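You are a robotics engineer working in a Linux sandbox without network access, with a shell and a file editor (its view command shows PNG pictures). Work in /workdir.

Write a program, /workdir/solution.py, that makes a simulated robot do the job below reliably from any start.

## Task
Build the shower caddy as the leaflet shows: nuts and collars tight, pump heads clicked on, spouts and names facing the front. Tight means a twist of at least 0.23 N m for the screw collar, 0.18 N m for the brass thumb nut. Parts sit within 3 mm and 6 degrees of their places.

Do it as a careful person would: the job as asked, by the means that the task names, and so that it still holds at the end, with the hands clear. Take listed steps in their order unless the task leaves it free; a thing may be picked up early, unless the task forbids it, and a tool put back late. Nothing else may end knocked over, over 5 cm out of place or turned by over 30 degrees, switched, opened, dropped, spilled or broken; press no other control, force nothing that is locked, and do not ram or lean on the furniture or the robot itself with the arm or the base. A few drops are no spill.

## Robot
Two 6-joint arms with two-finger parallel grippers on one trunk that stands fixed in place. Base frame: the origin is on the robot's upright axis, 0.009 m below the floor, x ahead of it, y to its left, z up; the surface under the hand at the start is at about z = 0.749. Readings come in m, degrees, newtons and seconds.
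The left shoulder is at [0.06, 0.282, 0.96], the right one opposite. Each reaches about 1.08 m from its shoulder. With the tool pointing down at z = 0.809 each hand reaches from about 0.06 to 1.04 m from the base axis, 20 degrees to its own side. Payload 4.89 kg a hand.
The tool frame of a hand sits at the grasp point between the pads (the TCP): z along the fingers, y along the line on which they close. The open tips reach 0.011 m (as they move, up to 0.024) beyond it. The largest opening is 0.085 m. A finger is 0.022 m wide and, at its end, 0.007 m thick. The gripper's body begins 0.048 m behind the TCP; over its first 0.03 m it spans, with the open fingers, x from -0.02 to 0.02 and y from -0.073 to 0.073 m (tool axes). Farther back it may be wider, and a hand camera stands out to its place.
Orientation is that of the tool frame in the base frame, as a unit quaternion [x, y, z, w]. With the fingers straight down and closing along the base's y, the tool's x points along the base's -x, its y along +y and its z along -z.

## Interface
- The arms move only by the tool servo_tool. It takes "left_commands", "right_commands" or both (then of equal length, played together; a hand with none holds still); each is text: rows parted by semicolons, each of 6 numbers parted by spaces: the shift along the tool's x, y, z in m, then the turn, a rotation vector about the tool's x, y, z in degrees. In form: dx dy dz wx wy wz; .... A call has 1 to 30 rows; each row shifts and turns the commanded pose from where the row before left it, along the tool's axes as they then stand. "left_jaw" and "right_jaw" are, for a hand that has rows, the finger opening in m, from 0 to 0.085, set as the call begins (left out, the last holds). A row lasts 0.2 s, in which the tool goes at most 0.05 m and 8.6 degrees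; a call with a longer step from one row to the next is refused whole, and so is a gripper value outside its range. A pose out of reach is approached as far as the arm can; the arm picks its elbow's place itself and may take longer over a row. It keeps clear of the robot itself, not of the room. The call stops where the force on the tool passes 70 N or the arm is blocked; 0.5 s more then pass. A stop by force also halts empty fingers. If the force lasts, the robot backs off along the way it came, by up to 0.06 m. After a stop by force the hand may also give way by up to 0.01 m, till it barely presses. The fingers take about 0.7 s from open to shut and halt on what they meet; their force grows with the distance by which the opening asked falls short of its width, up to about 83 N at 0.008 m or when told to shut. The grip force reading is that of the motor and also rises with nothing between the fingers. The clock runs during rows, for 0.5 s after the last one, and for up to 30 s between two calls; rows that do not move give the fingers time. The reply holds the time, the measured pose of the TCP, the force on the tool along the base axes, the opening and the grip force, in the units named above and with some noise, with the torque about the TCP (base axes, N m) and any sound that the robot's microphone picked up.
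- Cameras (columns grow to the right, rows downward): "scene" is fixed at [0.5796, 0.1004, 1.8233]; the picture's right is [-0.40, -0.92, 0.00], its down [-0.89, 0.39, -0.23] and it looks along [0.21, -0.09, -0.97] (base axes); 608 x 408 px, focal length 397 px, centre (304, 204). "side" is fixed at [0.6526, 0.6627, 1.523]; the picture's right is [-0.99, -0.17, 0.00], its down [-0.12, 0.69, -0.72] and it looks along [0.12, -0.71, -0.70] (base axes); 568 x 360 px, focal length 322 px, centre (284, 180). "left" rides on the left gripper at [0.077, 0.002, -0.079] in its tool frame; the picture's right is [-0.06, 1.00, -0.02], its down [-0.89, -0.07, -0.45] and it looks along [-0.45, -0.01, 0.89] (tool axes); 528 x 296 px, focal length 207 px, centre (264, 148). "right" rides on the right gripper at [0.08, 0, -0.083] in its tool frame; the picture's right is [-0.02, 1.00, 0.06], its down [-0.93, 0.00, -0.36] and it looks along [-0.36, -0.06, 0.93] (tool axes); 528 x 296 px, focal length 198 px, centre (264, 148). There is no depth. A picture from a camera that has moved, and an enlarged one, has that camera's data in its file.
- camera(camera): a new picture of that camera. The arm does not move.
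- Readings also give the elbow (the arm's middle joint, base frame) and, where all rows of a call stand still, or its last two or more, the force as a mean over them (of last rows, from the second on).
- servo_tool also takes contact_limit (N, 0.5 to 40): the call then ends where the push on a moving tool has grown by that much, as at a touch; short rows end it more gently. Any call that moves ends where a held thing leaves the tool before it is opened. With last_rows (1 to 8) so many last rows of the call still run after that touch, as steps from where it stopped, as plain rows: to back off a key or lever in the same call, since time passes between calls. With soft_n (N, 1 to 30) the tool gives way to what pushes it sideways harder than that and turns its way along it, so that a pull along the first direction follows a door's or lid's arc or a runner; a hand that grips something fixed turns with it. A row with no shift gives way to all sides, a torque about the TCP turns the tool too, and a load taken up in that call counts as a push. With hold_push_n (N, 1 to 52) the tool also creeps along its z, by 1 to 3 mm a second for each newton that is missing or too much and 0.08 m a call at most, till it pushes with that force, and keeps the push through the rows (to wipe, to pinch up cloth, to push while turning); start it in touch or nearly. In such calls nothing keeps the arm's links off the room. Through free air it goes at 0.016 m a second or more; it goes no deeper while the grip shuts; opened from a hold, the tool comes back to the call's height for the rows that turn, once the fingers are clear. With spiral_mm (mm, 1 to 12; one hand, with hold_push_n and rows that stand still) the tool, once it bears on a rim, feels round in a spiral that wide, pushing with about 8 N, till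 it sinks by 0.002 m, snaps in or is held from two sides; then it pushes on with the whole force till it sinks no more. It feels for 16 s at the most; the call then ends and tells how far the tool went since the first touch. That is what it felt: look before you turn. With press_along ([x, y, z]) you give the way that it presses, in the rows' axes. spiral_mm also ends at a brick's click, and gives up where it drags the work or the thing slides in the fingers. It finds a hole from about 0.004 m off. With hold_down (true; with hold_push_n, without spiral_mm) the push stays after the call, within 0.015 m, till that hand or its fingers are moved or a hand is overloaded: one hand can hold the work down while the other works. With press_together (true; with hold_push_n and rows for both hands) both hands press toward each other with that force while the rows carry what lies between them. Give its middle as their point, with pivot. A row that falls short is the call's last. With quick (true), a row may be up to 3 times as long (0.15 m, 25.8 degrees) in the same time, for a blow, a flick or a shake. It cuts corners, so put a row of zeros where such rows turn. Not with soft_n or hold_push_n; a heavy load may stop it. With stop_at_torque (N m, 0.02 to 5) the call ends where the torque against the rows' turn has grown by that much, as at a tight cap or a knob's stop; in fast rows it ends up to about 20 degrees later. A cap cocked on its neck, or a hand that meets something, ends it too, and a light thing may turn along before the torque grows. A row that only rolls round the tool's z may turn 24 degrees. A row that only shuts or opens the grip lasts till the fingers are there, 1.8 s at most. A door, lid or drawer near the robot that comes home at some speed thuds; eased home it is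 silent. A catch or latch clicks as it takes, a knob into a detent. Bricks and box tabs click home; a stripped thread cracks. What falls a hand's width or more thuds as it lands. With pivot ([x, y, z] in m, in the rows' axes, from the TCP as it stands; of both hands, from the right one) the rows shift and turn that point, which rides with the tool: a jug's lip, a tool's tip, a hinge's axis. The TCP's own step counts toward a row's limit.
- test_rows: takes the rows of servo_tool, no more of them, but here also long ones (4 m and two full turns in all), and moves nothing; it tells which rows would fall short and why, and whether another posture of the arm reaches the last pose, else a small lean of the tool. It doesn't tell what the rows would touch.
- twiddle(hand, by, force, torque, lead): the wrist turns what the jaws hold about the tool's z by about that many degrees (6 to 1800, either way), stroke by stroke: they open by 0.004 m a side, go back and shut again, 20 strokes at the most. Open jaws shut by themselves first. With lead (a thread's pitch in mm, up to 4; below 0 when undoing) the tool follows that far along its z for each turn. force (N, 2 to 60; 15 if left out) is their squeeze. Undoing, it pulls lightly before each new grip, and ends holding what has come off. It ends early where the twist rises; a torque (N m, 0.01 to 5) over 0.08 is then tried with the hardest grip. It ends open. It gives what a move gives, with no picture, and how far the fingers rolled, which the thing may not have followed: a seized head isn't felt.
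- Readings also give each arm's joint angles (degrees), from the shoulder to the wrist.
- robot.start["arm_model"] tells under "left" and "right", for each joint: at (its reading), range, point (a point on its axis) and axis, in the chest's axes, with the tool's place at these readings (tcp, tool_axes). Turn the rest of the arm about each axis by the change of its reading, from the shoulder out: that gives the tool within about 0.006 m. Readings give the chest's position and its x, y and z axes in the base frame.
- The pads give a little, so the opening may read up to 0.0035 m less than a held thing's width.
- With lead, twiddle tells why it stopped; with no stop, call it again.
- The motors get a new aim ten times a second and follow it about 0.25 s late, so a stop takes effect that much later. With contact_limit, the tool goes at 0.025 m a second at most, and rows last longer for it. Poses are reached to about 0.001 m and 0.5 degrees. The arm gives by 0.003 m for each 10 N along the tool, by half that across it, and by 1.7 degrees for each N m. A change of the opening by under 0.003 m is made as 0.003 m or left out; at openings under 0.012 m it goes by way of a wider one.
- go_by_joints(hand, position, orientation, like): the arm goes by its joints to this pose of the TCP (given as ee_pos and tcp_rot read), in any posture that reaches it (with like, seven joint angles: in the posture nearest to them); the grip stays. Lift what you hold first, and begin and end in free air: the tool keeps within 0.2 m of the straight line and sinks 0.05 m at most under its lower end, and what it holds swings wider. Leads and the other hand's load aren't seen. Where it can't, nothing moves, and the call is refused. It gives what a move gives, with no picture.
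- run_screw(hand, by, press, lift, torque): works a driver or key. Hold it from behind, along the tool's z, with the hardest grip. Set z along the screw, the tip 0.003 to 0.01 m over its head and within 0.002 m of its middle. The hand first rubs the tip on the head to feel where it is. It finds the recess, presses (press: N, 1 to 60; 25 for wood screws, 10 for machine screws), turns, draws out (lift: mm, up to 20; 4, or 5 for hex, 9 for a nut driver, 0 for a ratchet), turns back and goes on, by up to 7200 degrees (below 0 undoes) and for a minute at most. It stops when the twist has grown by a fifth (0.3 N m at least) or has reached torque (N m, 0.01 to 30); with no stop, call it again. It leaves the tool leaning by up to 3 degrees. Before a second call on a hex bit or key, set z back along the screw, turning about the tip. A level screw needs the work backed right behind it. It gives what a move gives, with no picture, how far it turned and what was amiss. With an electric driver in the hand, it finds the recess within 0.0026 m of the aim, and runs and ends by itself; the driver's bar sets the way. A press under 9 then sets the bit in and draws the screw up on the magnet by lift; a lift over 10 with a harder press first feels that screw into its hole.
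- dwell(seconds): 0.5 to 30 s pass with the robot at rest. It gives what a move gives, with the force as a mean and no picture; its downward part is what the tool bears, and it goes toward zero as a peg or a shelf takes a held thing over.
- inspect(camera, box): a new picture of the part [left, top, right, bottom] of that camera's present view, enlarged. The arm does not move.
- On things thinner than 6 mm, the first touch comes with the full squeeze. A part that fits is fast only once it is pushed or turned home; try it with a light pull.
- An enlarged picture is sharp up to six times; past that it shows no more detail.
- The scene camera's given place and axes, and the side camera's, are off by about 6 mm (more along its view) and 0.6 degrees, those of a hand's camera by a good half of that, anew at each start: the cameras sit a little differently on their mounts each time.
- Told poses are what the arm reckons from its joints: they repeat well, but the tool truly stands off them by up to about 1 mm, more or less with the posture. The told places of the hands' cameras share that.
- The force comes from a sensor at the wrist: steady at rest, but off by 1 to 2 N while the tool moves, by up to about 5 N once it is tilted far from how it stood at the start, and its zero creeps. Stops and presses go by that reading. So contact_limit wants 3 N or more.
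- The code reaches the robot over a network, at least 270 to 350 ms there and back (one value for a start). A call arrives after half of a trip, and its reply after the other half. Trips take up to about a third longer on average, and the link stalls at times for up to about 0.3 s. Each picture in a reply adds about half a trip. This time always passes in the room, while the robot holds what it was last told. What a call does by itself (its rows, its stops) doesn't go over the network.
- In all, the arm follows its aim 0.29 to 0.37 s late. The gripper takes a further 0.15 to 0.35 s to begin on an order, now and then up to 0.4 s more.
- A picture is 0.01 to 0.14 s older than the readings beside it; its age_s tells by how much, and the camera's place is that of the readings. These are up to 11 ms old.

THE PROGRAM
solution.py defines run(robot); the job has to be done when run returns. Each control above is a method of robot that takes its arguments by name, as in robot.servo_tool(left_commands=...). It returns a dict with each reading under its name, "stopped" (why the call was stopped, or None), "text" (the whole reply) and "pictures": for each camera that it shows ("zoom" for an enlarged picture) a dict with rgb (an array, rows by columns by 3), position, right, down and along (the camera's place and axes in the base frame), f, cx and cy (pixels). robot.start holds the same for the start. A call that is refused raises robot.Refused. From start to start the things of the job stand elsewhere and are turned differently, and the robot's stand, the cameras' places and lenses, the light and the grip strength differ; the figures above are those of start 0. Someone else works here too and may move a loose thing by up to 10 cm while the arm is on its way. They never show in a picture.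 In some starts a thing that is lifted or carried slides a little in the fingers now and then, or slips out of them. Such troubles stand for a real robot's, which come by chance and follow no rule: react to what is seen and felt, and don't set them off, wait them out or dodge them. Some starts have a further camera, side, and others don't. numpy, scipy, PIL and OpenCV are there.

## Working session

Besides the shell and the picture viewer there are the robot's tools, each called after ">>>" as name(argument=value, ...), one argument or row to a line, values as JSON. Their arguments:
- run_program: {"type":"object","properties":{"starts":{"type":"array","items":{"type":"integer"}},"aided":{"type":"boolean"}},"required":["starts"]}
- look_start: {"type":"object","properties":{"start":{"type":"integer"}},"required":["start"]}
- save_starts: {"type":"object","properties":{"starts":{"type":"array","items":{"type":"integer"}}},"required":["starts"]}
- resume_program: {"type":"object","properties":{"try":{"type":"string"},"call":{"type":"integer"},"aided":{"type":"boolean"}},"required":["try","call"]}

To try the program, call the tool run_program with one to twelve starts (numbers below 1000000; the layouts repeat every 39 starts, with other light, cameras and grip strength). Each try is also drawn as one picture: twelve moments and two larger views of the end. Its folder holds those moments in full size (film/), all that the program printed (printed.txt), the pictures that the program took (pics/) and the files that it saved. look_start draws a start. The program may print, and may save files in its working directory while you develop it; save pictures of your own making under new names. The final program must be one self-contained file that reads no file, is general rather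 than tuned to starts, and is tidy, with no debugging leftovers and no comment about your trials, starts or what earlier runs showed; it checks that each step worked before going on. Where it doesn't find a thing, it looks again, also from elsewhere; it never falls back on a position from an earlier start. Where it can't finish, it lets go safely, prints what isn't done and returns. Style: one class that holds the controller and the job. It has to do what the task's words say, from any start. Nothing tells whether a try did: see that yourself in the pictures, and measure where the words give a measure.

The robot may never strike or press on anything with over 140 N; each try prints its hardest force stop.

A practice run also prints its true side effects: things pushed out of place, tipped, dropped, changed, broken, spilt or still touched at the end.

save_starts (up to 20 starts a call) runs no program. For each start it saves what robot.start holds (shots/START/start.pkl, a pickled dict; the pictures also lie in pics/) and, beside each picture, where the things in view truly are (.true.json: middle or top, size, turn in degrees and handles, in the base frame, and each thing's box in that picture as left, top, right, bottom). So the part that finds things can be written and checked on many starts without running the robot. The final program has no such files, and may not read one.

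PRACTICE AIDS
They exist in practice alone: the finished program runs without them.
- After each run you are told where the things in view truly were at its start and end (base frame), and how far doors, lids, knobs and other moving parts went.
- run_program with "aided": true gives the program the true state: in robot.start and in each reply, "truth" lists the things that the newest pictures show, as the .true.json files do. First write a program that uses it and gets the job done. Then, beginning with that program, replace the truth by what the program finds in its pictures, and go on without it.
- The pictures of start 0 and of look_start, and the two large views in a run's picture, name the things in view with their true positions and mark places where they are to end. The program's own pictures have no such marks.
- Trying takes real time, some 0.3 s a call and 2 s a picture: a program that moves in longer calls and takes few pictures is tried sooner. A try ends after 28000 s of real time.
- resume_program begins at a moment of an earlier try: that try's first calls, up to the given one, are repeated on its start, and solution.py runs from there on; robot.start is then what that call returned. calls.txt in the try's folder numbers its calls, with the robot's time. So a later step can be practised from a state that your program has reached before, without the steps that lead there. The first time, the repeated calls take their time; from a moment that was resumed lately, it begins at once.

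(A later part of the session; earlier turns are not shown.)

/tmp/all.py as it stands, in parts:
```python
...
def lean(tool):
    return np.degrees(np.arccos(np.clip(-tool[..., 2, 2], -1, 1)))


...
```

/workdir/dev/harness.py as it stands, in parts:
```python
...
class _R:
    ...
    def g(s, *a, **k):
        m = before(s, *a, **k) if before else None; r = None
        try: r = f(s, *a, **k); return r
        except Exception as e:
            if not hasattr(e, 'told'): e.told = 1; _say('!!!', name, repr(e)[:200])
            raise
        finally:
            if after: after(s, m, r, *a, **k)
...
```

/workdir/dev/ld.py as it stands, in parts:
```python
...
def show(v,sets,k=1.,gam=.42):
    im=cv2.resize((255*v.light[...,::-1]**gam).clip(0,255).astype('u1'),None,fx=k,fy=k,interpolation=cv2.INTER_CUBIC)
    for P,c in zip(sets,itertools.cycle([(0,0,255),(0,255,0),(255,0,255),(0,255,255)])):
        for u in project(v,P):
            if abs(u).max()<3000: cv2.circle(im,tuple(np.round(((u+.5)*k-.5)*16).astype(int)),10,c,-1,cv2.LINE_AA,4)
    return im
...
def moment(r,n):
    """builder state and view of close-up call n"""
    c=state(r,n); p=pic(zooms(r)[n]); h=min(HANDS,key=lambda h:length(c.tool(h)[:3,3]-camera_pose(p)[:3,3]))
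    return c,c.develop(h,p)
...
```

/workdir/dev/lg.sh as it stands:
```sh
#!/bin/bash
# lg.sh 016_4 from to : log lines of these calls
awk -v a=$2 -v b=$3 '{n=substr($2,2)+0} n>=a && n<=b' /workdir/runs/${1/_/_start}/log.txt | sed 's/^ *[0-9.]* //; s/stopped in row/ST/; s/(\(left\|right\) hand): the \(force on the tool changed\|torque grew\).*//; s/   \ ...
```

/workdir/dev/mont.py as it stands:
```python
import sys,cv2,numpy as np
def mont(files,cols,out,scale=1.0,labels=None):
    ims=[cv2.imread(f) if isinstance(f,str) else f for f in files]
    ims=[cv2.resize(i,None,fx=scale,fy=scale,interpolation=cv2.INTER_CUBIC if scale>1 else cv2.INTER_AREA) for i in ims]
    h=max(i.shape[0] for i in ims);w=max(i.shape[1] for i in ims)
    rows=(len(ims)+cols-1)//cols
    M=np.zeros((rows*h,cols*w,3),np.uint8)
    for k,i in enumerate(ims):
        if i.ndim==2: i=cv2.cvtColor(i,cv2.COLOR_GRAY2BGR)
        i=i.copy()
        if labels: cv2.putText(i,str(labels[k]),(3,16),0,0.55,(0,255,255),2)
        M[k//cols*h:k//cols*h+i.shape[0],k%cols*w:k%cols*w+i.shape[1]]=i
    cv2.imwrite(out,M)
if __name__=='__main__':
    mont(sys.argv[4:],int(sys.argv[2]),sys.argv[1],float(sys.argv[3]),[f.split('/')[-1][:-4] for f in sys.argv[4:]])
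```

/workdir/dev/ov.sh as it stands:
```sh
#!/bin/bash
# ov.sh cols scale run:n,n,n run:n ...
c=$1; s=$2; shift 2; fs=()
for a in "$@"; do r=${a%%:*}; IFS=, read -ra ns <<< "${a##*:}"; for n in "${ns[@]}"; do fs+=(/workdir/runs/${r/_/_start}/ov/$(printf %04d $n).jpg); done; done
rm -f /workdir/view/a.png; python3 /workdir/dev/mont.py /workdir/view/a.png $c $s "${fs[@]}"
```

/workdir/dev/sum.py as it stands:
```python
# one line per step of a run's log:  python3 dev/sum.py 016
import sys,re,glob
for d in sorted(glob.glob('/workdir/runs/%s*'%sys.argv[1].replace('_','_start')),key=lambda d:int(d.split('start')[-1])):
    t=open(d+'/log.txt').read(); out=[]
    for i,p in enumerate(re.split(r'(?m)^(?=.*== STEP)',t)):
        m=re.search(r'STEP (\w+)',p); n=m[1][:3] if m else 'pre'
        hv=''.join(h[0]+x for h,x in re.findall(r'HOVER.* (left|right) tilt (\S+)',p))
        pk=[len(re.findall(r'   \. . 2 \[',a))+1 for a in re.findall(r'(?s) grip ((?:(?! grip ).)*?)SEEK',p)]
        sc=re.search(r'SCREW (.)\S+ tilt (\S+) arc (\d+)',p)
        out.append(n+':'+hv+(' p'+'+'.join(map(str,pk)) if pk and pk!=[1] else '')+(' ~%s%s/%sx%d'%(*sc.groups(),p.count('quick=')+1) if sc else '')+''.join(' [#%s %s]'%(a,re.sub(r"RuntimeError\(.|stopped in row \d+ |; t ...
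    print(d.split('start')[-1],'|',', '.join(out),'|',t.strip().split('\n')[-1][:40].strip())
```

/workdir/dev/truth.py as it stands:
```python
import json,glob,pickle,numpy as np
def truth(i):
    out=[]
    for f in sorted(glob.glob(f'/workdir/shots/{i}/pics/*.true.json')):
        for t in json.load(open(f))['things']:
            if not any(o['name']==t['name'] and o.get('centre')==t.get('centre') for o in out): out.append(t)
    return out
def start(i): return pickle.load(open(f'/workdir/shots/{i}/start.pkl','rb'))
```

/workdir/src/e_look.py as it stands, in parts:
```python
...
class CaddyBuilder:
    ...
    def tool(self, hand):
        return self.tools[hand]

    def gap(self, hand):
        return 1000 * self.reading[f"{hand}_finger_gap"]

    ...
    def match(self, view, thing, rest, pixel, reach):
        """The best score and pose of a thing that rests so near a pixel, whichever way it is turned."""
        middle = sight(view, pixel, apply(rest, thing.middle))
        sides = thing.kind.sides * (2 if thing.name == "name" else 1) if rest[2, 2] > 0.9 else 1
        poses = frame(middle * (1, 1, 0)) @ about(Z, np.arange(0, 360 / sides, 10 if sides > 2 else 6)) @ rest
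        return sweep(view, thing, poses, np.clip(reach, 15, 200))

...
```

```bash
cd /workdir; python3 dev/sum.py 019; grep -h "TIGHT\|FOLLOW" runs/019_start1[1-4]/log.txt | sed 's/^ *[0-9.]* //; s/  */ /g' | paste -sd' ' | sed 's/ \(#[0-9]* TIGHT\)/\n\1/g; s/#[0-9]* FOLLOW//g' | cut -c1-150
```

```text
11 | pre:l-10, tra:l-5, bot:l-10, bot:l-20, bot:l-25, pla:l-30, nut:l-5 ~l0/300x8, nut:r-20 ~r-25/130x20, pum:l-40, pum:r-35, pum:r-30, col:l-10 ~l-10/150x5, col:l-20 ~l-20/120x6, col:l-30 ~r-30/120x6, hea:l-15, hea:l-20, hea:r-25, nam:r0r-20, nam:l0 [#606 the name is not where it should be], nam:r-5r-5l-20, nam: [#690 no name is to be seen], nam: [#738 no name is to be seen], nam: [#752 no hand can bring the name to its seat] | 1519.0 #753 END real 1882 cpu 63
12 | pre:r0, tra:r0, bot:l-40, bot:r-20, bot:r-30, pla:r-5, nut:r-15 ~r-25/140x14, nut:r0 ~r0/300x7, pum:r-15, pum:r-10, pum:r-5, col:r-15 ~r-20/160x5, col:r-10 ~r0/300x3, col:r0 ~r0/300x3, hea:r-15, hea:r-10, hea:r-5, nam:r0r5r-20 [#518 the name is not where it should be], nam:r-40r45 [#544 the name is not where it should be], nam:r45 [#564 the name is not where it should be] | 1226.4 #567 END real 1533 cpu 46
13 | pre:l0, tra:l0, bot:l-25, bot:l-5, bot:l-20, pla:l-5, nut:l0 ~l0/300x10, nut:r0 ~r0/300x10, pum:r-20, pum:r-15, pum:r-10, col:l0 ~l0/300x3, col:l-5 ~l0/300x3, col:l-15 ~r0/300x3, hea:l0, hea:l-5, hea:r-5, nam:r-5l-25, nam:r0r0r-25, nam:r0r-25 | 1270.0 #625 END real 1677 cpu 48
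14 | pre:, tra:r-20, bot:l-20 p3, bot:l-25 p9+9+8, bot:l-25, pla:r-35 p3, nut:l-20 ~l-35/130x16, nut:r-10 p3 ~r0/300x7, pum:l-40, pum:r-35, pum:r-20, col:l-25 ~l-25/110x7, col:l-25 ~l-25/100x7, col:r-20 ~r-30/140x5, hea:l-25, hea:l-25, hea:l30, nam:r0r0r-20, nam:r0r-25, nam:r-5r-20 p8 | 1555.5 #721 END real 2140 cpu 48
 [0.1 0.3 0.1] [ 0. -0. 0.]  [-0.2 -0.3 0.2] [ 0. -0. -0.]
#231 TIGHT True grip 31 0.01 0.04 0.05 0.07 0.16 0.2 0.31 0.26 0.38 0.41  [ 0.5 -0.3 0. ] [-0. -0. 0.]
#311 TIGHT True grip 29 0.06 0.27 0.31 0.22 0.25 0.39 0.44  [-1. 3.1 0. ] [-0. -0. -0.5]
#411 TIGHT True grip 24 -0.02 -0.01 0.41 0.45  [-0.2 -0.4 0. ] [-0. 0. 0.]
#456 TIGHT True grip 24 -0.07 -0.08 0.39 0.33  [0.1 0.2 0. ] [ 0. -0. -0.]
#500 TIGHT True grip 30 -0.02 0.04 0.36 0.45  [ 0.1 -0.1 0. ] [ 0. 0. -0.]  [0.7 0.5 0. ] [ 0. -0. -0.2]  [-0.4 -0.1 0. ] [ 0. -0. 0.3]  [0.1 0.1 0. ]
#197 TIGHT True grip 24 -0.07 0.35 0.39  [-1.1 -1.2 0. ] [0. 0. 0.1]
#249 TIGHT True grip 23 -0.02 0.23 0.21 0.18 0.34 0.29  [-0. -0.2 -0. ] [-0. -0. -0.1]
#348 TIGHT True grip 30 -0.03 -0.02 0.57 0.56  [-0.2 -0.1 0. ] [-0. -0. 0.]
#387 TIGHT True grip 24 0.0 0.0 0.64 0.73  [ 0.5 -0.1 0. ] [-0. -0. -0.]
#425 TIGHT True grip 24 0.0 0.01 0.23 0.33 0.42  [ 0. -0.1 0. ] [ 0. -0. 0.1]  [ 0.3 -0.1 -0. ] [-0. -0. -0.1]  [-0.2 -0.1 0. ] [ 0. -0. -0.1]
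#193 TIGHT False grip 25 0.0 0.15 0.18 0.17 0.2 0.15 0.11 0.1 0.07 0.04 0.02 0.1 0.13 0.21 0.2 0.17
#199 TIGHT True grip 40 -0.01 0.28 0.32  [ 1.6 -0.9 0. ] [0. 0. 0.2]
#266 TIGHT False grip 23 -0.01 0.04 0.05 0.07 0.05 0.12 0.15 0.16 0.19 0.21 0.19 0.18 0.15 0.11 0.08 0.06
#280 TIGHT True grip 39 0.01 0.03 0.11 0.15 0.16 0.17 0.21 0.25 0.26 0.28 0.32  [-0.4 0.6 0. ] [-0. -0. 0.]
#384 TIGHT True grip 22 0.0 0.0 0.32 0.29 0.27 0.24 0.2 0.15 0.1 0.05 0.27 0.46  [-0.7 -0.3 0. ] [-0. 0. -0.]
#425 TIGHT True grip 24 0.02 0.0 0.13 0.3 0.38 0.33  [-0. 0.9 0. ] [0. 0. 0.]
#468 TIGHT True grip 22 0.0 0.01 0.11 0.04 0.17 0.35 0.34  [ 0.7 -0.8 0. ] [-0. -0. 0.]
#279 TIGHT True grip 25 0.12 0.37 0.32 0.39 0.45  [1. 0.3 0. ] [-0. 0. -0.1]
#341 TIGHT True grip 29 0.02 0.04 0.07 0.13 0.13 0.19 0.25 0.3 0.35  [-0.2 0.5 0. ] [-0. -0. -0.]
#447 TIGHT True grip 23 0.0 0.04 0.51 0.5  [ 0.3 -0.6 0. ] [-0. 0. 0.]
#494 TIGHT True grip 29 0.05 0.12 0.47 0.43  [0.3 0. 0. ] [ 0. -0. -0.1]
#538 TIGHT True grip 22 -0.02 -0.07 0.27 0.46  [-0.3 0. 0. ] [-0. -0. 0.]
```

View /workdir/runs/019_start13/film.png

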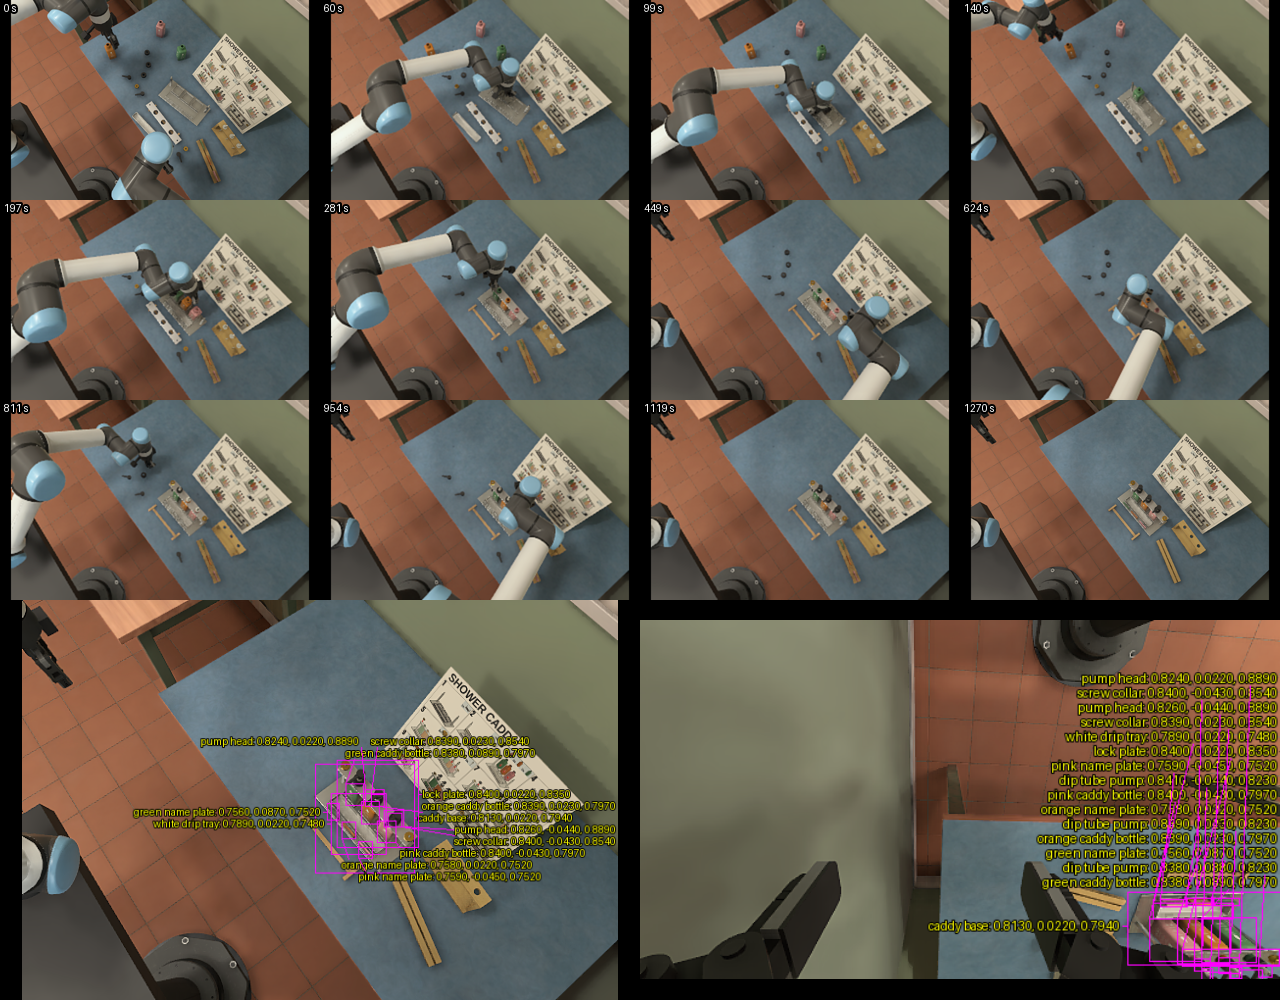

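```bash
cd /workdir; grep "LOOK" runs/019_start1*/log.txt | cut -c10-170; dev/lg.sh 019_11 600 606 | grep -v "^#[0-9]* [lr] "; dev/lg.sh 019_12 490 518 | cut -c1-130; dev/ov.sh 3 .66 019_11:606 019_12:499,503,508,518,544
```

```text
start11/log.txt:  25.2 #32 LOOK s=1.0799 z=736.3 missing [('name', 'pink')] []
start11/log.txt:  90.8 #78 LOOK s=1.0799 z=736.3 missing [('name', 'pink')] []
start11/log.txt:1370.3 #654 LOOK s=1.0799 z=736.3 missing [('name', 'pink')] []
start11/log.txt:1493.3 #738 LOOK s=1.0799 z=736.3 missing [('name', 'pink')] []
start11/log.txt:1511.5 #752 LOOK s=1.0799 z=736.3 missing [] []
start12/log.txt:  25.9 #32 LOOK s=0.9909 z=749.2 missing [] []
start12/log.txt:1159.1 #534 LOOK s=0.9909 z=749.2 missing [] []
start12/log.txt:1206.1 #560 LOOK s=0.9909 z=749.2 missing [] []
start13/log.txt:  23.7 #32 LOOK s=0.9408 z=733.6 missing [] ['name 0.44', 'name 0.46']
start14/log.txt:  24.1 #32 LOOK s=1.0114 z=731.5 missing [] []
#600 fit name green 0.82 [812.1 113.2 743.7] h-84.3 t3.4 moved [-0.4 0.1 -0.8] [-1.3 3.1 -1.2] [598, 600]
#600 == STEP name orange [0. -58.1 6. ] real 1696 cpu 48
#600 HOVER name orange [872.3 402.8 742.7] h58.0 t0.0 left tilt 0 closing 0 0 at [0. 0. 23.8] cost 1
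#606 !!! fit RuntimeError('the name is not where it should be')
#606 fit name orange 0.01 [872.3 402.8 742.7] h58.0 t0.0 moved [0. 0. 0.] [0. 0. 0.] [606, 604]
#490 r 1 [886. -253.3 929.4] F [0.7 0.7 8.3] T 0.07 -0.01 0.01 gap 23.6 74 e50 s-11
#491 r 1 [885.8 -253.2 930.3] F [0.7 -0.2 6.4] T 0.04 -0.03 0.0 gap 23.6 74 e50 s-11
#492 r 1 right=0.0326 [885.5 -253.1 931.8] F [0.5 -0.5 -0.5] T 0.06 0.04 0.02 gap 32.8 0 e50 s-11
#493 r 3 [885.6 -253.2 966.6] F [0.4 -0.1 -1.4] T 0.02 0.0 -0.01 gap 32.8 0 e46 s-11
#495 r 4 [871.8 -195. 966.8] F [0.8 -0.1 -0.8] T 0.0 0.07 0.01 gap 32.8 0 e46 s-7
#496 fit head dark 0.76 [887.1 -252.8 903.4] h-97.6 t0.1 moved [-0.3 -0.4 0.5] [-0. -0. -0.3] [494, 496]
#496 == STEP name green [-70. -58.1 6. ] real 1426 cpu 41
#496 HOVER name green [683.1 -581.6 755.1] h75.0 t0.0 right tilt 0 closing 0 0 at [0. 0. 24.8] cost 5
#497 r 20 right=0.0655 [668.5 -640.5 837.3] F [0.5 0. -0.5] T -0.01 0.04 0.02 gap 66.0 0 e96 s-17
#499 r 4 [682.9 -581.6 837.6] F [0.5 -0.6 -0.1] T 0.09 0.04 0.01 gap 66.0 0 e97 s-12
#500 fit name green 0.80 [683.2 -581. 754.7] h75.3 t0.0 moved [0.1 0.6 -0.4] [-0. 0. 0.3] [500, 498]
#500 NAME green False
#500 HOVER name green [683.2 -581. 754.7] h75.3 t0.0 right tilt 5 closing 0 0 at [0. 0. 24.8] cost 15
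#501 r 11 right=0.0655 [669.5 -639.9 836.9] F [0.4 0.3 0. ] T -0.07 0.02 0.03 gap 66.0 0 e92 s-16
#503 r 4 [685. -581.6 837. ] F [0.7 -0.1 -0.7] T 0.01 0.06 0.01 gap 66.0 0 e92 s-12
#504 fit name green 0.78 [683.5 -581. 754. ] h75.3 t0.0 moved [0.3 0. -0.6] [-0. 0. 0.] [504, 502]
#505 r 4 [684. -581.3 817.4] F [0.1 0.1 -0.4] T -0.02 0.0 0.02 gap 66.0 0 e93 s-11
#506 r 6 conta=6 [685.7 -582.1 796.5] F [0.4 0. -0.1] T -0.03 0.02 0.01 gap 66.0 0 e93 s-12
#506 feel False [0.7 -0.7 -0.1]
#507 r 1 right=0.0465 [685.7 -582. 796.7] F [0.2 -0.3 0.3] T 0.04 -0.01 0.0 gap 51.7 52 e94 s-12
#508 r 29 [680.4 -579.8 815.1] F [1.2 0.1 -0.5] T -0.01 0.15 0.01 gap 51.7 52 e102 s168
#509 grip name 0.71 foot [-0.3 -0. -0. ] [0. -1.2 -0.2]
#510 r 1 [680.5 -580.7 809.3] F [1.1 -0.1 -0.1] T 0.01 0.12 0.0 gap 51.7 53 e104 s168
#511 r 7 conta=3 [680.8 -580.8 804.9] F [0.5 -0.1 -0.2] T 0.01 0.03 0.0 gap 51.7 52 e104 s168 ST 5 
#511 feel True [0.5 -0.5 9.1]
#512 r 1 right=0.0607 [680.8 -580.8 804.9] F [0.8 -0.4 -0.4] T 0.06 0.08 0.01 gap 61.2 0 e104 s168
#513 r 3 [680.6 -580.5 844.9] F [0.8 0.1 -1.1] T -0.03 0.07 -0.01 gap 61.2 0 e102 s168
#513 HOVER name green [683.2 -581. 754.7] h-104.7 t0.0 right tilt -20 closing 180 180 at [0. 0. 21.8] cost 14
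#514 r 30 right=0.0655 [664.4 -638.1 911.8] F [1.4 -1.2 -1.2] T 0.14 0.11 0.03 gap 65.3 0 e109 s-19
#515 r 3 right=0.0655 [664.2 -638.3 833.3] F [1.6 -0.7 -1. ] T 0.08 0.15 0.02 gap 65.3 0 e112 s-19
#517 r 4 [679.3 -580. 834.9] F [0.8 -1.2 -0.4] T 0.17 0.05 0.04 gap 65.3 0 e113 s-13
#518 !!! fit RuntimeError('the name is not where it should be')
#518 fit name green 0.13 [683.2 -581. 754.7] h-104.7 t0.0 moved [0. 0. 0.] [0. 0. 0.] [518, 516][ WARN:0@0.009] global loadsave.cpp:275 findDecoder imread_('/workdir/runs/019_start12/ov/0499.jpg'): can't open/read file: check file path/integrity
[ WARN:0@0.009] global loadsave.cpp:275 findDecoder imread_('/workdir/runs/019_start12/ov/0503.jpg'): can't open/read file: check file path/integrity
[ WARN:0@0.009] global loadsave.cpp:275 findDecoder imread_('/workdir/runs/019_start12/ov/0508.jpg'): can't open/read file: check file path/integrity
Traceback (most recent call last):
  File "/workdir/dev/mont.py", line 15, in <module>
    mont(sys.argv[4:],int(sys.argv[2]),sys.argv[1],float(sys.argv[3]),[f.split('/')[-1][:-4] for f in sys.argv[4:]])
    ~~~~^^^^^^^^^^^^^^^^^^^^^^^^^^^^^^^^^^^^^^^^^^^^^^^^^^^^^^^^^^^^^^^^^^^^^^^^^^^^^^^^^^^^^^^^^^^^^^^^^^^^^^^^^^^^
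  File "/workdir/dev/mont.py", line 4, in mont
    ims=[cv2.resize(i,None,fx=scale,fy=scale,interpolation=cv2.INTER_CUBIC if scale>1 else cv2.INTER_AREA) for i in ims]
         ~~~~~~~~~~^^^^^^^^^^^^^^^^^^^^^^^^^^^^^^^^^^^^^^^^^^^^^^^^^^^^^^^^^^^^^^^^^^^^^^^^^^^^^^^^^^^^^^^
cv2.error: OpenCV(4.12.0) /io/opencv/modules/imgproc/src/resize.cpp:4208: error: (-215:Assertion failed) !ssize.empty() in function 'resize'
```

```bash
cd /workdir; ls runs/019_start12/ov/*.jpg | tail -14 | xargs -n1 basename | paste -sd' '; dev/lg.sh 019_14 52 175 | grep "fit\|grip\|SEEK\|HOVER" | cut -c1-140
```

```text
0496.jpg 0498.jpg 0500.jpg 0502.jpg 0504.jpg 0509.jpg 0516.jpg 0518.jpg 0537.jpg 0539.jpg 0542.jpg 0544.jpg 0562.jpg 0564.jpg
#56 fit bottle green 0.83 [952.4 210.1 731.7] h34.7 t0.0 moved [-0.2 -0.4 0.4] [-0. -0. -0.2] [56, 54]
#63 grip bottle 0.74 foot [0.2 0.3 -0.3] [0.3 0.2 1. ]
#63 fit base light 0.79 [903.6 24. 732.2] h-105.3 t0.0 moved [0.1 0. 0.1] [0. 0. -0.3] [63, 61]
#72 SEEK True [0.2 0.7 0.8] [0. 0.2 0.4]
#77 fit bottle green 0.77 [949.6 84.8 738.9] h-106.1 t0.1 moved [0. -0.1 0.7] [0.1 -0. -0.8] [75, 77]
#77 HOVER bottle orange [954.4 366.8 731.3] h37.0 t0.0 left tilt -25 closing 70 160 at [0. 0. 114.3] cost 13
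#81 fit bottle orange 0.88 [954.6 366.1 731.5] h37.1 t0.1 moved [0.1 -0.7 0.2] [0. -0.1 0.1] [81, 79]
#88 grip bottle 0.64 foot [0.3 -0.5 -0.4] [-0. 0.3 -0.5]
#88 fit base light 0.73 [903.7 23.9 731.9] h-105.1 t0.0 moved [0.1 -0.1 -0.3] [0. -0. 0.1] [88, 86]
#113 SEEK False [-2.4 0.7 12.9] [0.1 -0. -0. ]
#117 grip bottle 0.72 foot [-0.6 -0.3 0.1] [-0. -0.3 -0.4]
#117 fit base light 0.73 [903.5 23.9 732.1] h-105.0 t0.0 moved [-0.1 0.1 0.2] [0. -0. 0.1] [117, 115]
#142 SEEK False [-1.9 0.5 13.4] [0.2 -0.1 -0.2]
#146 grip bottle 0.70 foot [8.4 -0.8 -4.7] [-1.1 4.3 -3.1]
#146 fit base light 0.73 [903.3 24. 732.4] h-104.9 t0.1 moved [-0.3 0.1 0.3] [0. -0. 0.1] [146, 144]
#170 SEEK True [-1.1 -0.5 0.4] [0.1 -0.2 0.1]
#175 fit bottle orange 0.76 [930.7 16.1 739.8] h-104.4 t0.0 moved [0.1 -0.6 1.3] [-0. -0. 0.6] [173, 175]
#175 HOVER bottle pink [744.2 472.5 732. ] h3.8 t0.0 left tilt -25 closing 80 170 at [0. 0. 114.3] cost 14
```

```bash
cd /workdir; dev/ov.sh 3 .66 019_12:504,509,518 019_14:88,117,146,175,63 019_11:606
```

```text
(no output)
```

View /workdir/view/a.png

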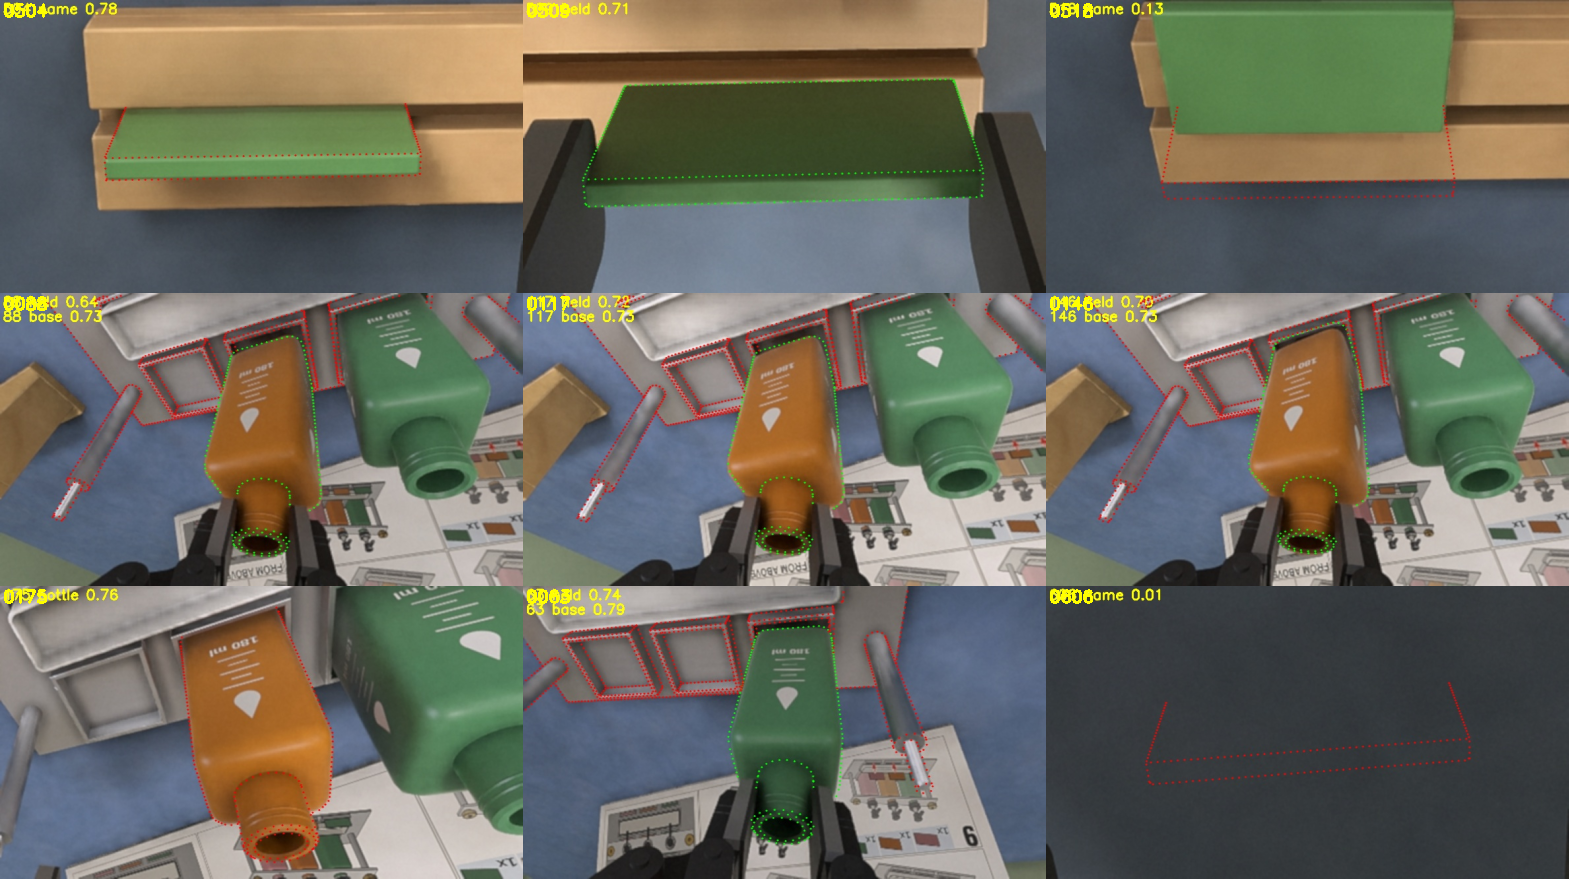

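```bash
cd /workdir; dev/lg.sh 019_14 82 172 | grep -v "conta=8\|feel\|^#[0-9]* l 2 " | cut -c1-105 | sed -n '1,17p;30,60p'; dev/ov.sh 2 1 019_14:88,117
```

```text
#82 l 4 [946.9 363.6 882.9] F [0.1 0.8 1.3] T -0.13 0.09 0.03 gap 38.5 0 e62 s13
#83 l 5 conta=6 [947.2 364.6 864.3] F [0.5 0. 1. ] T -0.02 0.13 0.08 gap 38.5 0 e63 s12
#84 l 1 left_=0.0168 [947.1 364.6 864.1] F [-0.4 0.2 0.5] T -0.04 -0.03 0.06 gap 23.5 22 e63 s12
#85 l 18 [890.6 -28.8 894. ] F [0.3 -2.1 1.7] T 0.35 0.14 0.14 gap 23.1 21 e47 s-15
#87 l 4 [924.8 21. 893.3] F [0.3 -1. 1.3] T 0.18 0.11 0.09 gap 23.1 22 e44 s-19
#88 grip bottle 0.64 foot [0.3 -0.5 -0.4] [-0. 0.3 -0.5]
#88 fit base light 0.73 [903.7 23.9 731.9] h-105.1 t0.0 moved [0.1 -0.1 -0.3] [0. -0. 0.1] [88, 86]
#89 l 1 [925.2 20.9 884.9] F [0.5 -1.5 1.6] T 0.26 0.16 0.11 gap 23.1 22 e44 s-19
#90 l 8 conta=4 [924.9 21. 881.6] F [0.7 -0.7 2.2] T 0.15 0.07 0.07 gap 23.1 22 e45 s-19 ST 5 
#93 l 8 conta=4 [924.5 21.9 881.2] F [0.5 -1.3 2.5] T 0.2 0.15 0.07 gap 23.1 21 e45 s-20 ST 4 
#96 l 7 conta=4 [923.9 21.1 881.5] F [1.1 -1.2 1.7] T 0.24 0.23 0.08 gap 23.1 21 e46 s-19 ST 4 
#99 l 7 conta=4 [926.1 21.2 882.7] F [0.6 -1.6 1.1] T 0.19 0.01 0.13 gap 23.1 21 e44 s-19 ST 4 
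#102 l 8 conta=4 [925.1 19.4 882.5] F [0.8 -1.1 1.9] T 0.19 0.18 0.08 gap 23.1 22 e44 s-20 ST 4 
#105 l 8 conta=4 [926.4 20.2 882.5] F [0.8 -1.2 2. ] T 0.18 0.12 0.09 gap 23.1 21 e44 s-19 ST 4 
#108 l 8 conta=4 [923.7 20.5 882.7] F [1.4 -1.1 1.1] T 0.17 0.23 0.07 gap 23.1 21 e45 s-20 ST 4 
#111 l 8 conta=4 [924.5 22.2 881.7] F [0.8 -0.5 2.2] T 0.1 0.19 0.03 gap 23.1 21 e46 s-19 ST 5 
#113 SEEK False [-2.4 0.7 12.9] [0.1 -0. -0. ]
#140 l 8 conta=4 [925.9 19.9 882.1] F [1.3 -1.5 1.3] T 0.17 0.14 0.08 gap 23.1 21 e44 s-19 ST 5 
#142 SEEK False [-1.9 0.5 13.4] [0.2 -0.1 -0.2]
#143 l 7 [888.7 -27.9 894.2] F [1. -1.4 1.9] T 0.26 0.24 0.1 gap 23.1 20 e48 s-16
#145 l 4 [924.8 21. 892.5] F [1. -0.9 1.1] T 0.17 0.18 0.08 gap 23.1 20 e44 s-19
#146 grip bottle 0.70 foot [8.4 -0.8 -4.7] [-1.1 4.3 -3.1]
#146 fit base light 0.73 [903.3 24. 732.4] h-104.9 t0.1 moved [-0.3 0.1 0.3] [0. -0. 0.1] [146, 144]
#147 l 1 [924.4 21.1 884.9] F [1.5 -1.8 1. ] T 0.28 0.25 0.1 gap 23.1 21 e50 s-23
#148 l 9 conta=4 [924.1 21.4 881.4] F [1.2 -1.5 1.9] T 0.23 0.14 0.09 gap 23.1 20 e50 s-23 ST 5 
#151 l 8 conta=4 [925. 21.7 881.9] F [1.3 -1.5 2.7] T 0.26 0.18 0.1 gap 23.1 21 e50 s-22 ST 4 
#154 l 8 conta=4 [924.1 22.9 881.6] F [0.4 -1.2 1.7] T 0.17 -0.01 0.11 gap 23.1 21 e50 s-23 ST 5 
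#157 l 8 conta=4 [925.1 20.3 881.7] F [1.9 -1.3 1.8] T 0.21 0.22 0.05 gap 23.1 21 e49 s-23 ST 4 
#160 l 8 conta=4 [924.3 22.5 881.5] F [1.3 -1.6 2.7] T 0.26 0.2 0.09 gap 23.1 21 e50 s-23 ST 4 
#163 l 8 conta=4 [923.8 21.2 881.5] F [1.4 -1.3 2.1] T 0.29 0.21 0.09 gap 23.1 21 e50 s-23 ST 4 
#166 l 8 conta=4 [923.6 19.8 882.5] F [1. -1.6 1.7] T 0.23 0.16 0.1 gap 23.1 21 e49 s-23 ST 4 
#169 l 9 conta=4 [922.1 22.3 880.3] F [0.9 -0.6 1.4] T 0.21 0.18 0.06 gap 23.1 21 e50 s-23 ST 5 
#170 SEEK True [-1.1 -0.5 0.4] [0.1 -0.2 0.1]
#171 l 1 left_=0.0321 [922.7 21.1 868.5] F [1.1 -1.4 1.4] T 0.22 0.19 0.1 gap 32.3 0 e51 s-23
#172 l 3 [922.9 21.3 908.6] F [0.7 -1. 1. ] T 0.17 0.13 0.08 gap 32.3 0 e49 s-23
```

View /workdir/view/a.png

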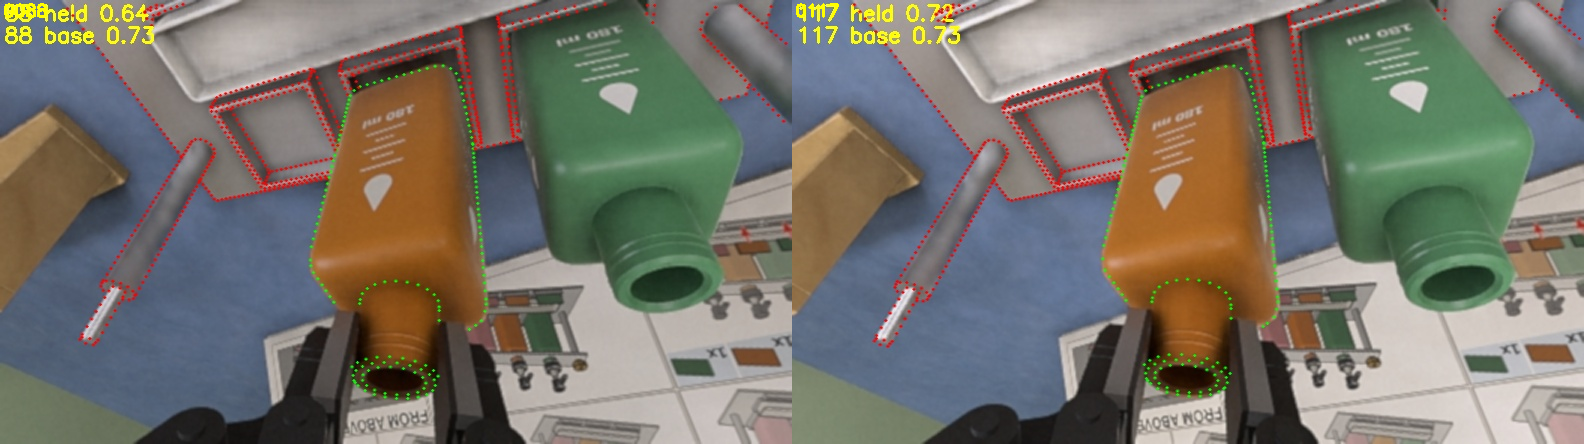

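```bash
cd /workdir/dev && cat > u1.py <<'E'
from ld import *
ims=[]
for n in (88,117,146,144,173,175):
    c,v=moment('019_14',n); ims.append(show(v,[],1.5,.33)); print(n,c.tool('left')[:3,3],lean(c.tool('left')),v.f,c.gap('left'))
mont(ims,2,'../view/a.png',1)
E
python3 u1.py;  cd ..; dev/lg.sh 019_14 165 170; grep "^ *147 " runs/019_start14/calls.txt | cut -c1-300
```

```text
88 [924.64  21.   893.51] 25.06536394443772 294.4 23.099999999999998
117 [924.74  21.09 892.41] 25.22680616756604 292.7 23.099999999999998
146 [924.6   21.22 892.51] 24.960594038341284 292.7 23.099999999999998
144 [888.85 -27.64 894.5 ] 25.007007373202327 283.8 23.099999999999998
173 [922.76  21.01 908.98] 29.51013670756599 403.9 32.300000000000004
175 [885.05 -25.18 907.6 ] 29.469450923370182 392.5 32.300000000000004
#165 l 2 [923.6 19.9 883.4] F [0.5 -0.8 0.5] T 0.15 0.09 0.07 gap 23.1 21 e49 s-23
#166 l 8 conta=4 [923.6 19.8 882.5] F [1. -1.6 1.7] T 0.23 0.16 0.1 gap 23.1 21 e49 s-23 ST 4 
#166 feel True [0.1 -0.5 13.8]
#167 l 7 conta=8 [924.1 20.5 882.1] F [1.2 -1.4 0.7] T 0.26 0.17 0.1 gap 23.1 21 e49 s-23 ST 5 
#167 feel True [0.5 0.7 13.4]
#168 l 2 [922.1 21.2 884.7] F [1.4 -1.2 1.1] T 0.22 0.23 0.07 gap 23.1 21 e50 s-22
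#169 l 9 conta=4 [922.1 22.3 880.3] F [0.9 -0.6 1.4] T 0.21 0.18 0.06 gap 23.1 21 e50 s-23 ST 5 
#169 feel True [-0.7 0.1 11.6]
#170 l 6 conta=8 [923. 21.1 870.1] F [1.7 -1.7 3.6] T 0.28 0.17 0.1 gap 23.1 22 e51 s-23
#170 feel False [0.9 -1.2 1.4]
#170 SEEK True [-1.1 -0.5 0.4] [0.1 -0.2 0.1]
147 249.1 s servo_tool
```

View /workdir/view/a.png

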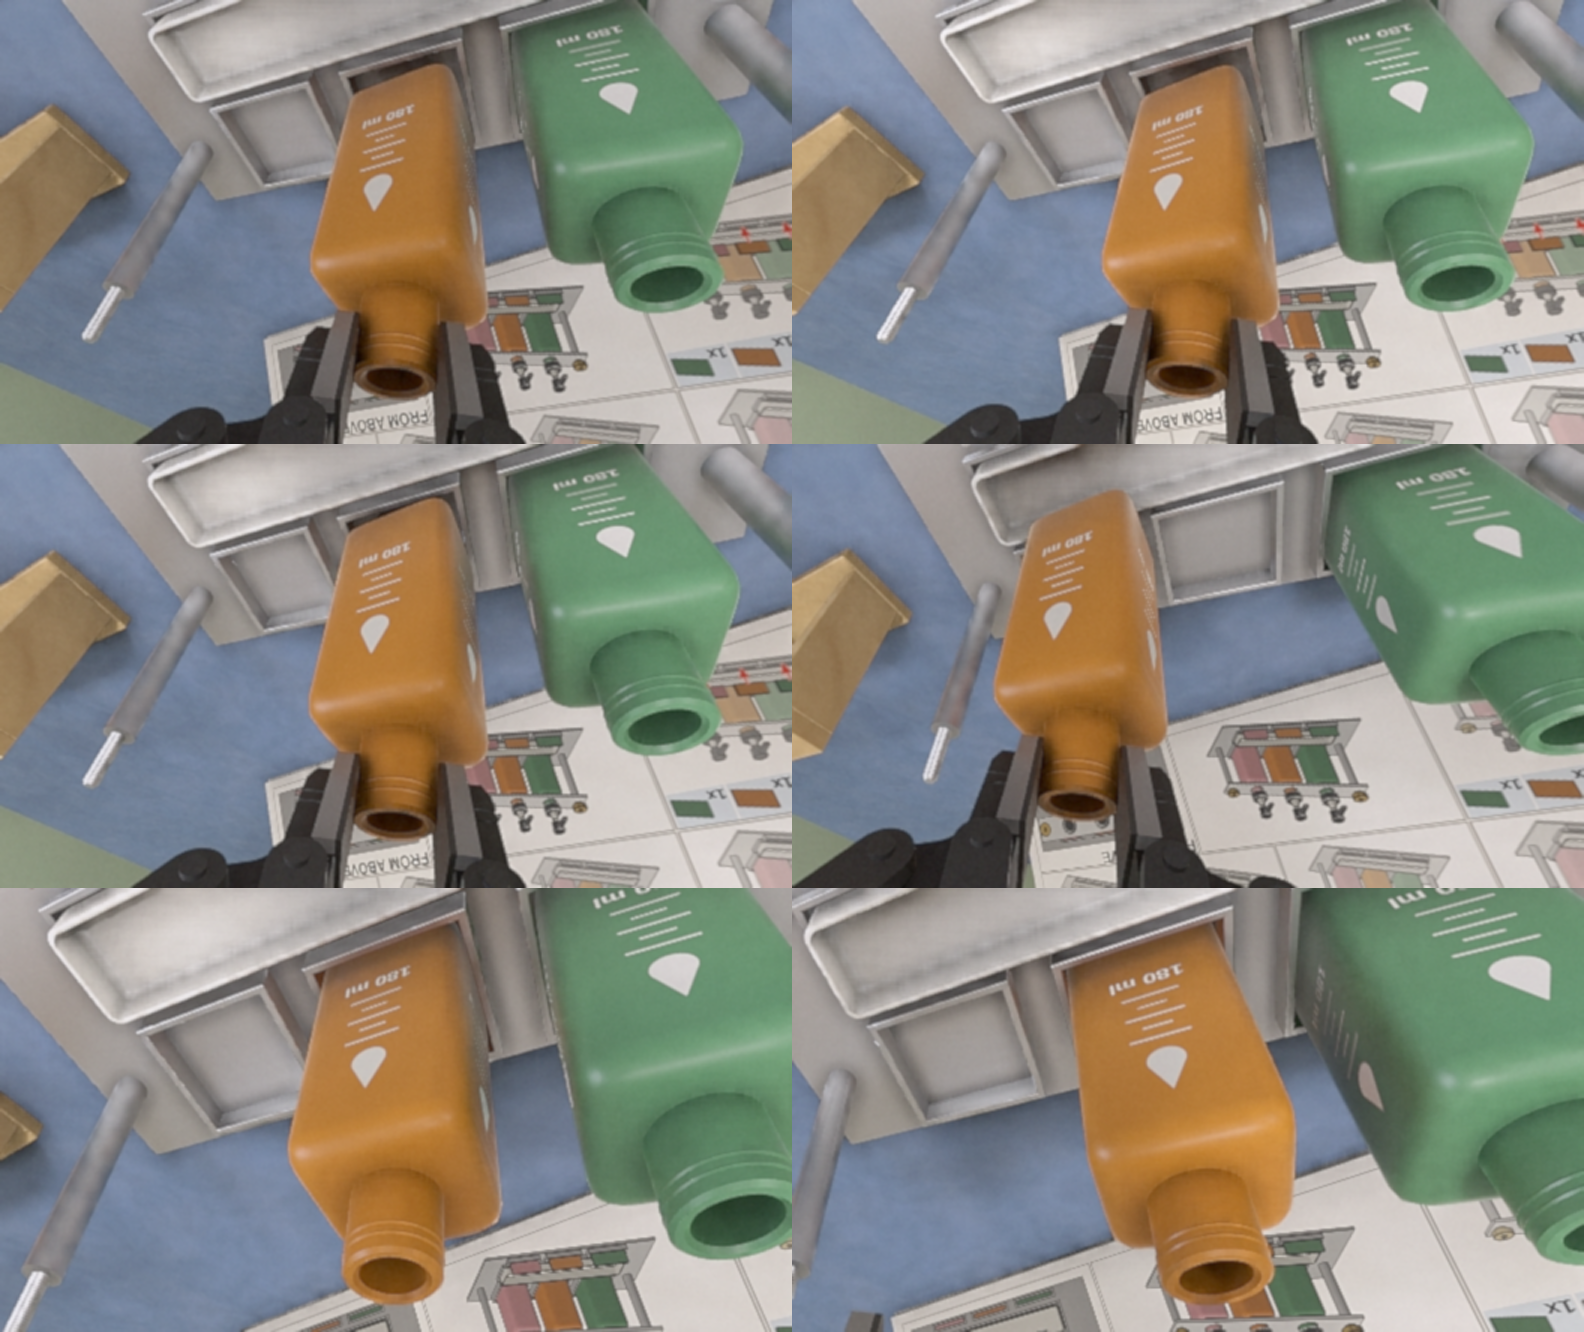

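```bash
cd /workdir/dev && cat > s4.py <<'E'
import re,glob,sys,collections
name=sys.argv[1]; D=collections.defaultdict(list)
for f in sorted(glob.glob('../runs/01[4-9]*/log.txt')+glob.glob('../runs/0[2-9]*/log.txt')):
    t=open(f).read(); s=re.search(r'LOOK s=(\S+)',t)
    if not s: continue
    s=float(s[1])
    for p in re.split(r'(?=HOVER )',t)[1:]:
        m=re.match(r'HOVER %s .* tilt (\S+) closing (\d+)'%name,p); g=re.search(r'gap (\S+) (\d+) .*\n.* grip %s (\S+) foot (\[.*?\]) \[(.*?)\]'%name,p)
        if m and g:
            pk=[len(re.findall(r'   \. . 2 \[',a))+1 for a in re.findall(r'(?s) grip ((?:(?! grip ).)*?)SEEK',p)]
            D[int(m[2])%90].append('%.1f/%s(%s)p%s'%(float(g[1])/s,g[2],g[5].split()[2],'+'.join(map(str,pk))))
for k in sorted(D): print(k,*D[k])
E
python3 s4.py bottle
```

```text
0 22.2/28(-0.1)p11+11+5 20.6/47(-0.4)p1 22.5/24(0.5)p1
10 23.5/34(0.)p
20 21.5/50(-0.2)p1
30 20.6/47(0.8)p1
50 21.7/56(-0.2)p 21.7/56(-0.2)p 22.7/57(0.1)p 21.7/56(-0.1)p1 21.7/56(-0.3)p1 23.4/34(-0.5)p1 22.6/30(-0.4)p1 21.8/56(-0.2)p1 22.6/30(-0.3)p1 23.7/25(-0.1)p1 23.7/24(0.1)p1 23.0/30(-0.5)p1
60 21.3/52(-0.6)p 21.3/51(-0.8)p 21.3/52(-0.8)p 22.4/57(-0.6)p 21.3/55(0.)p1 21.3/51(-0.9)p1 21.3/49(-0.6)p1 23.3/21(-0.5)p1 22.5/26(-0.7)p1
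70 21.7/50(-0.7)p 23.5/34(-1.)p 22.7/59(-0.7)p 21.7/50(-1.)p1 23.4/32(-0.6)p1 22.6/30(-1.1)p1 23.4/32(-0.4)p1 23.6/35(-0.8)p1 22.8/22(-0.5)p9+9+8
80 23.5/34(0.4)p 23.4/32(-0.2)p1 23.2/21(1.)p3 23.2/23(0.4)p1
```

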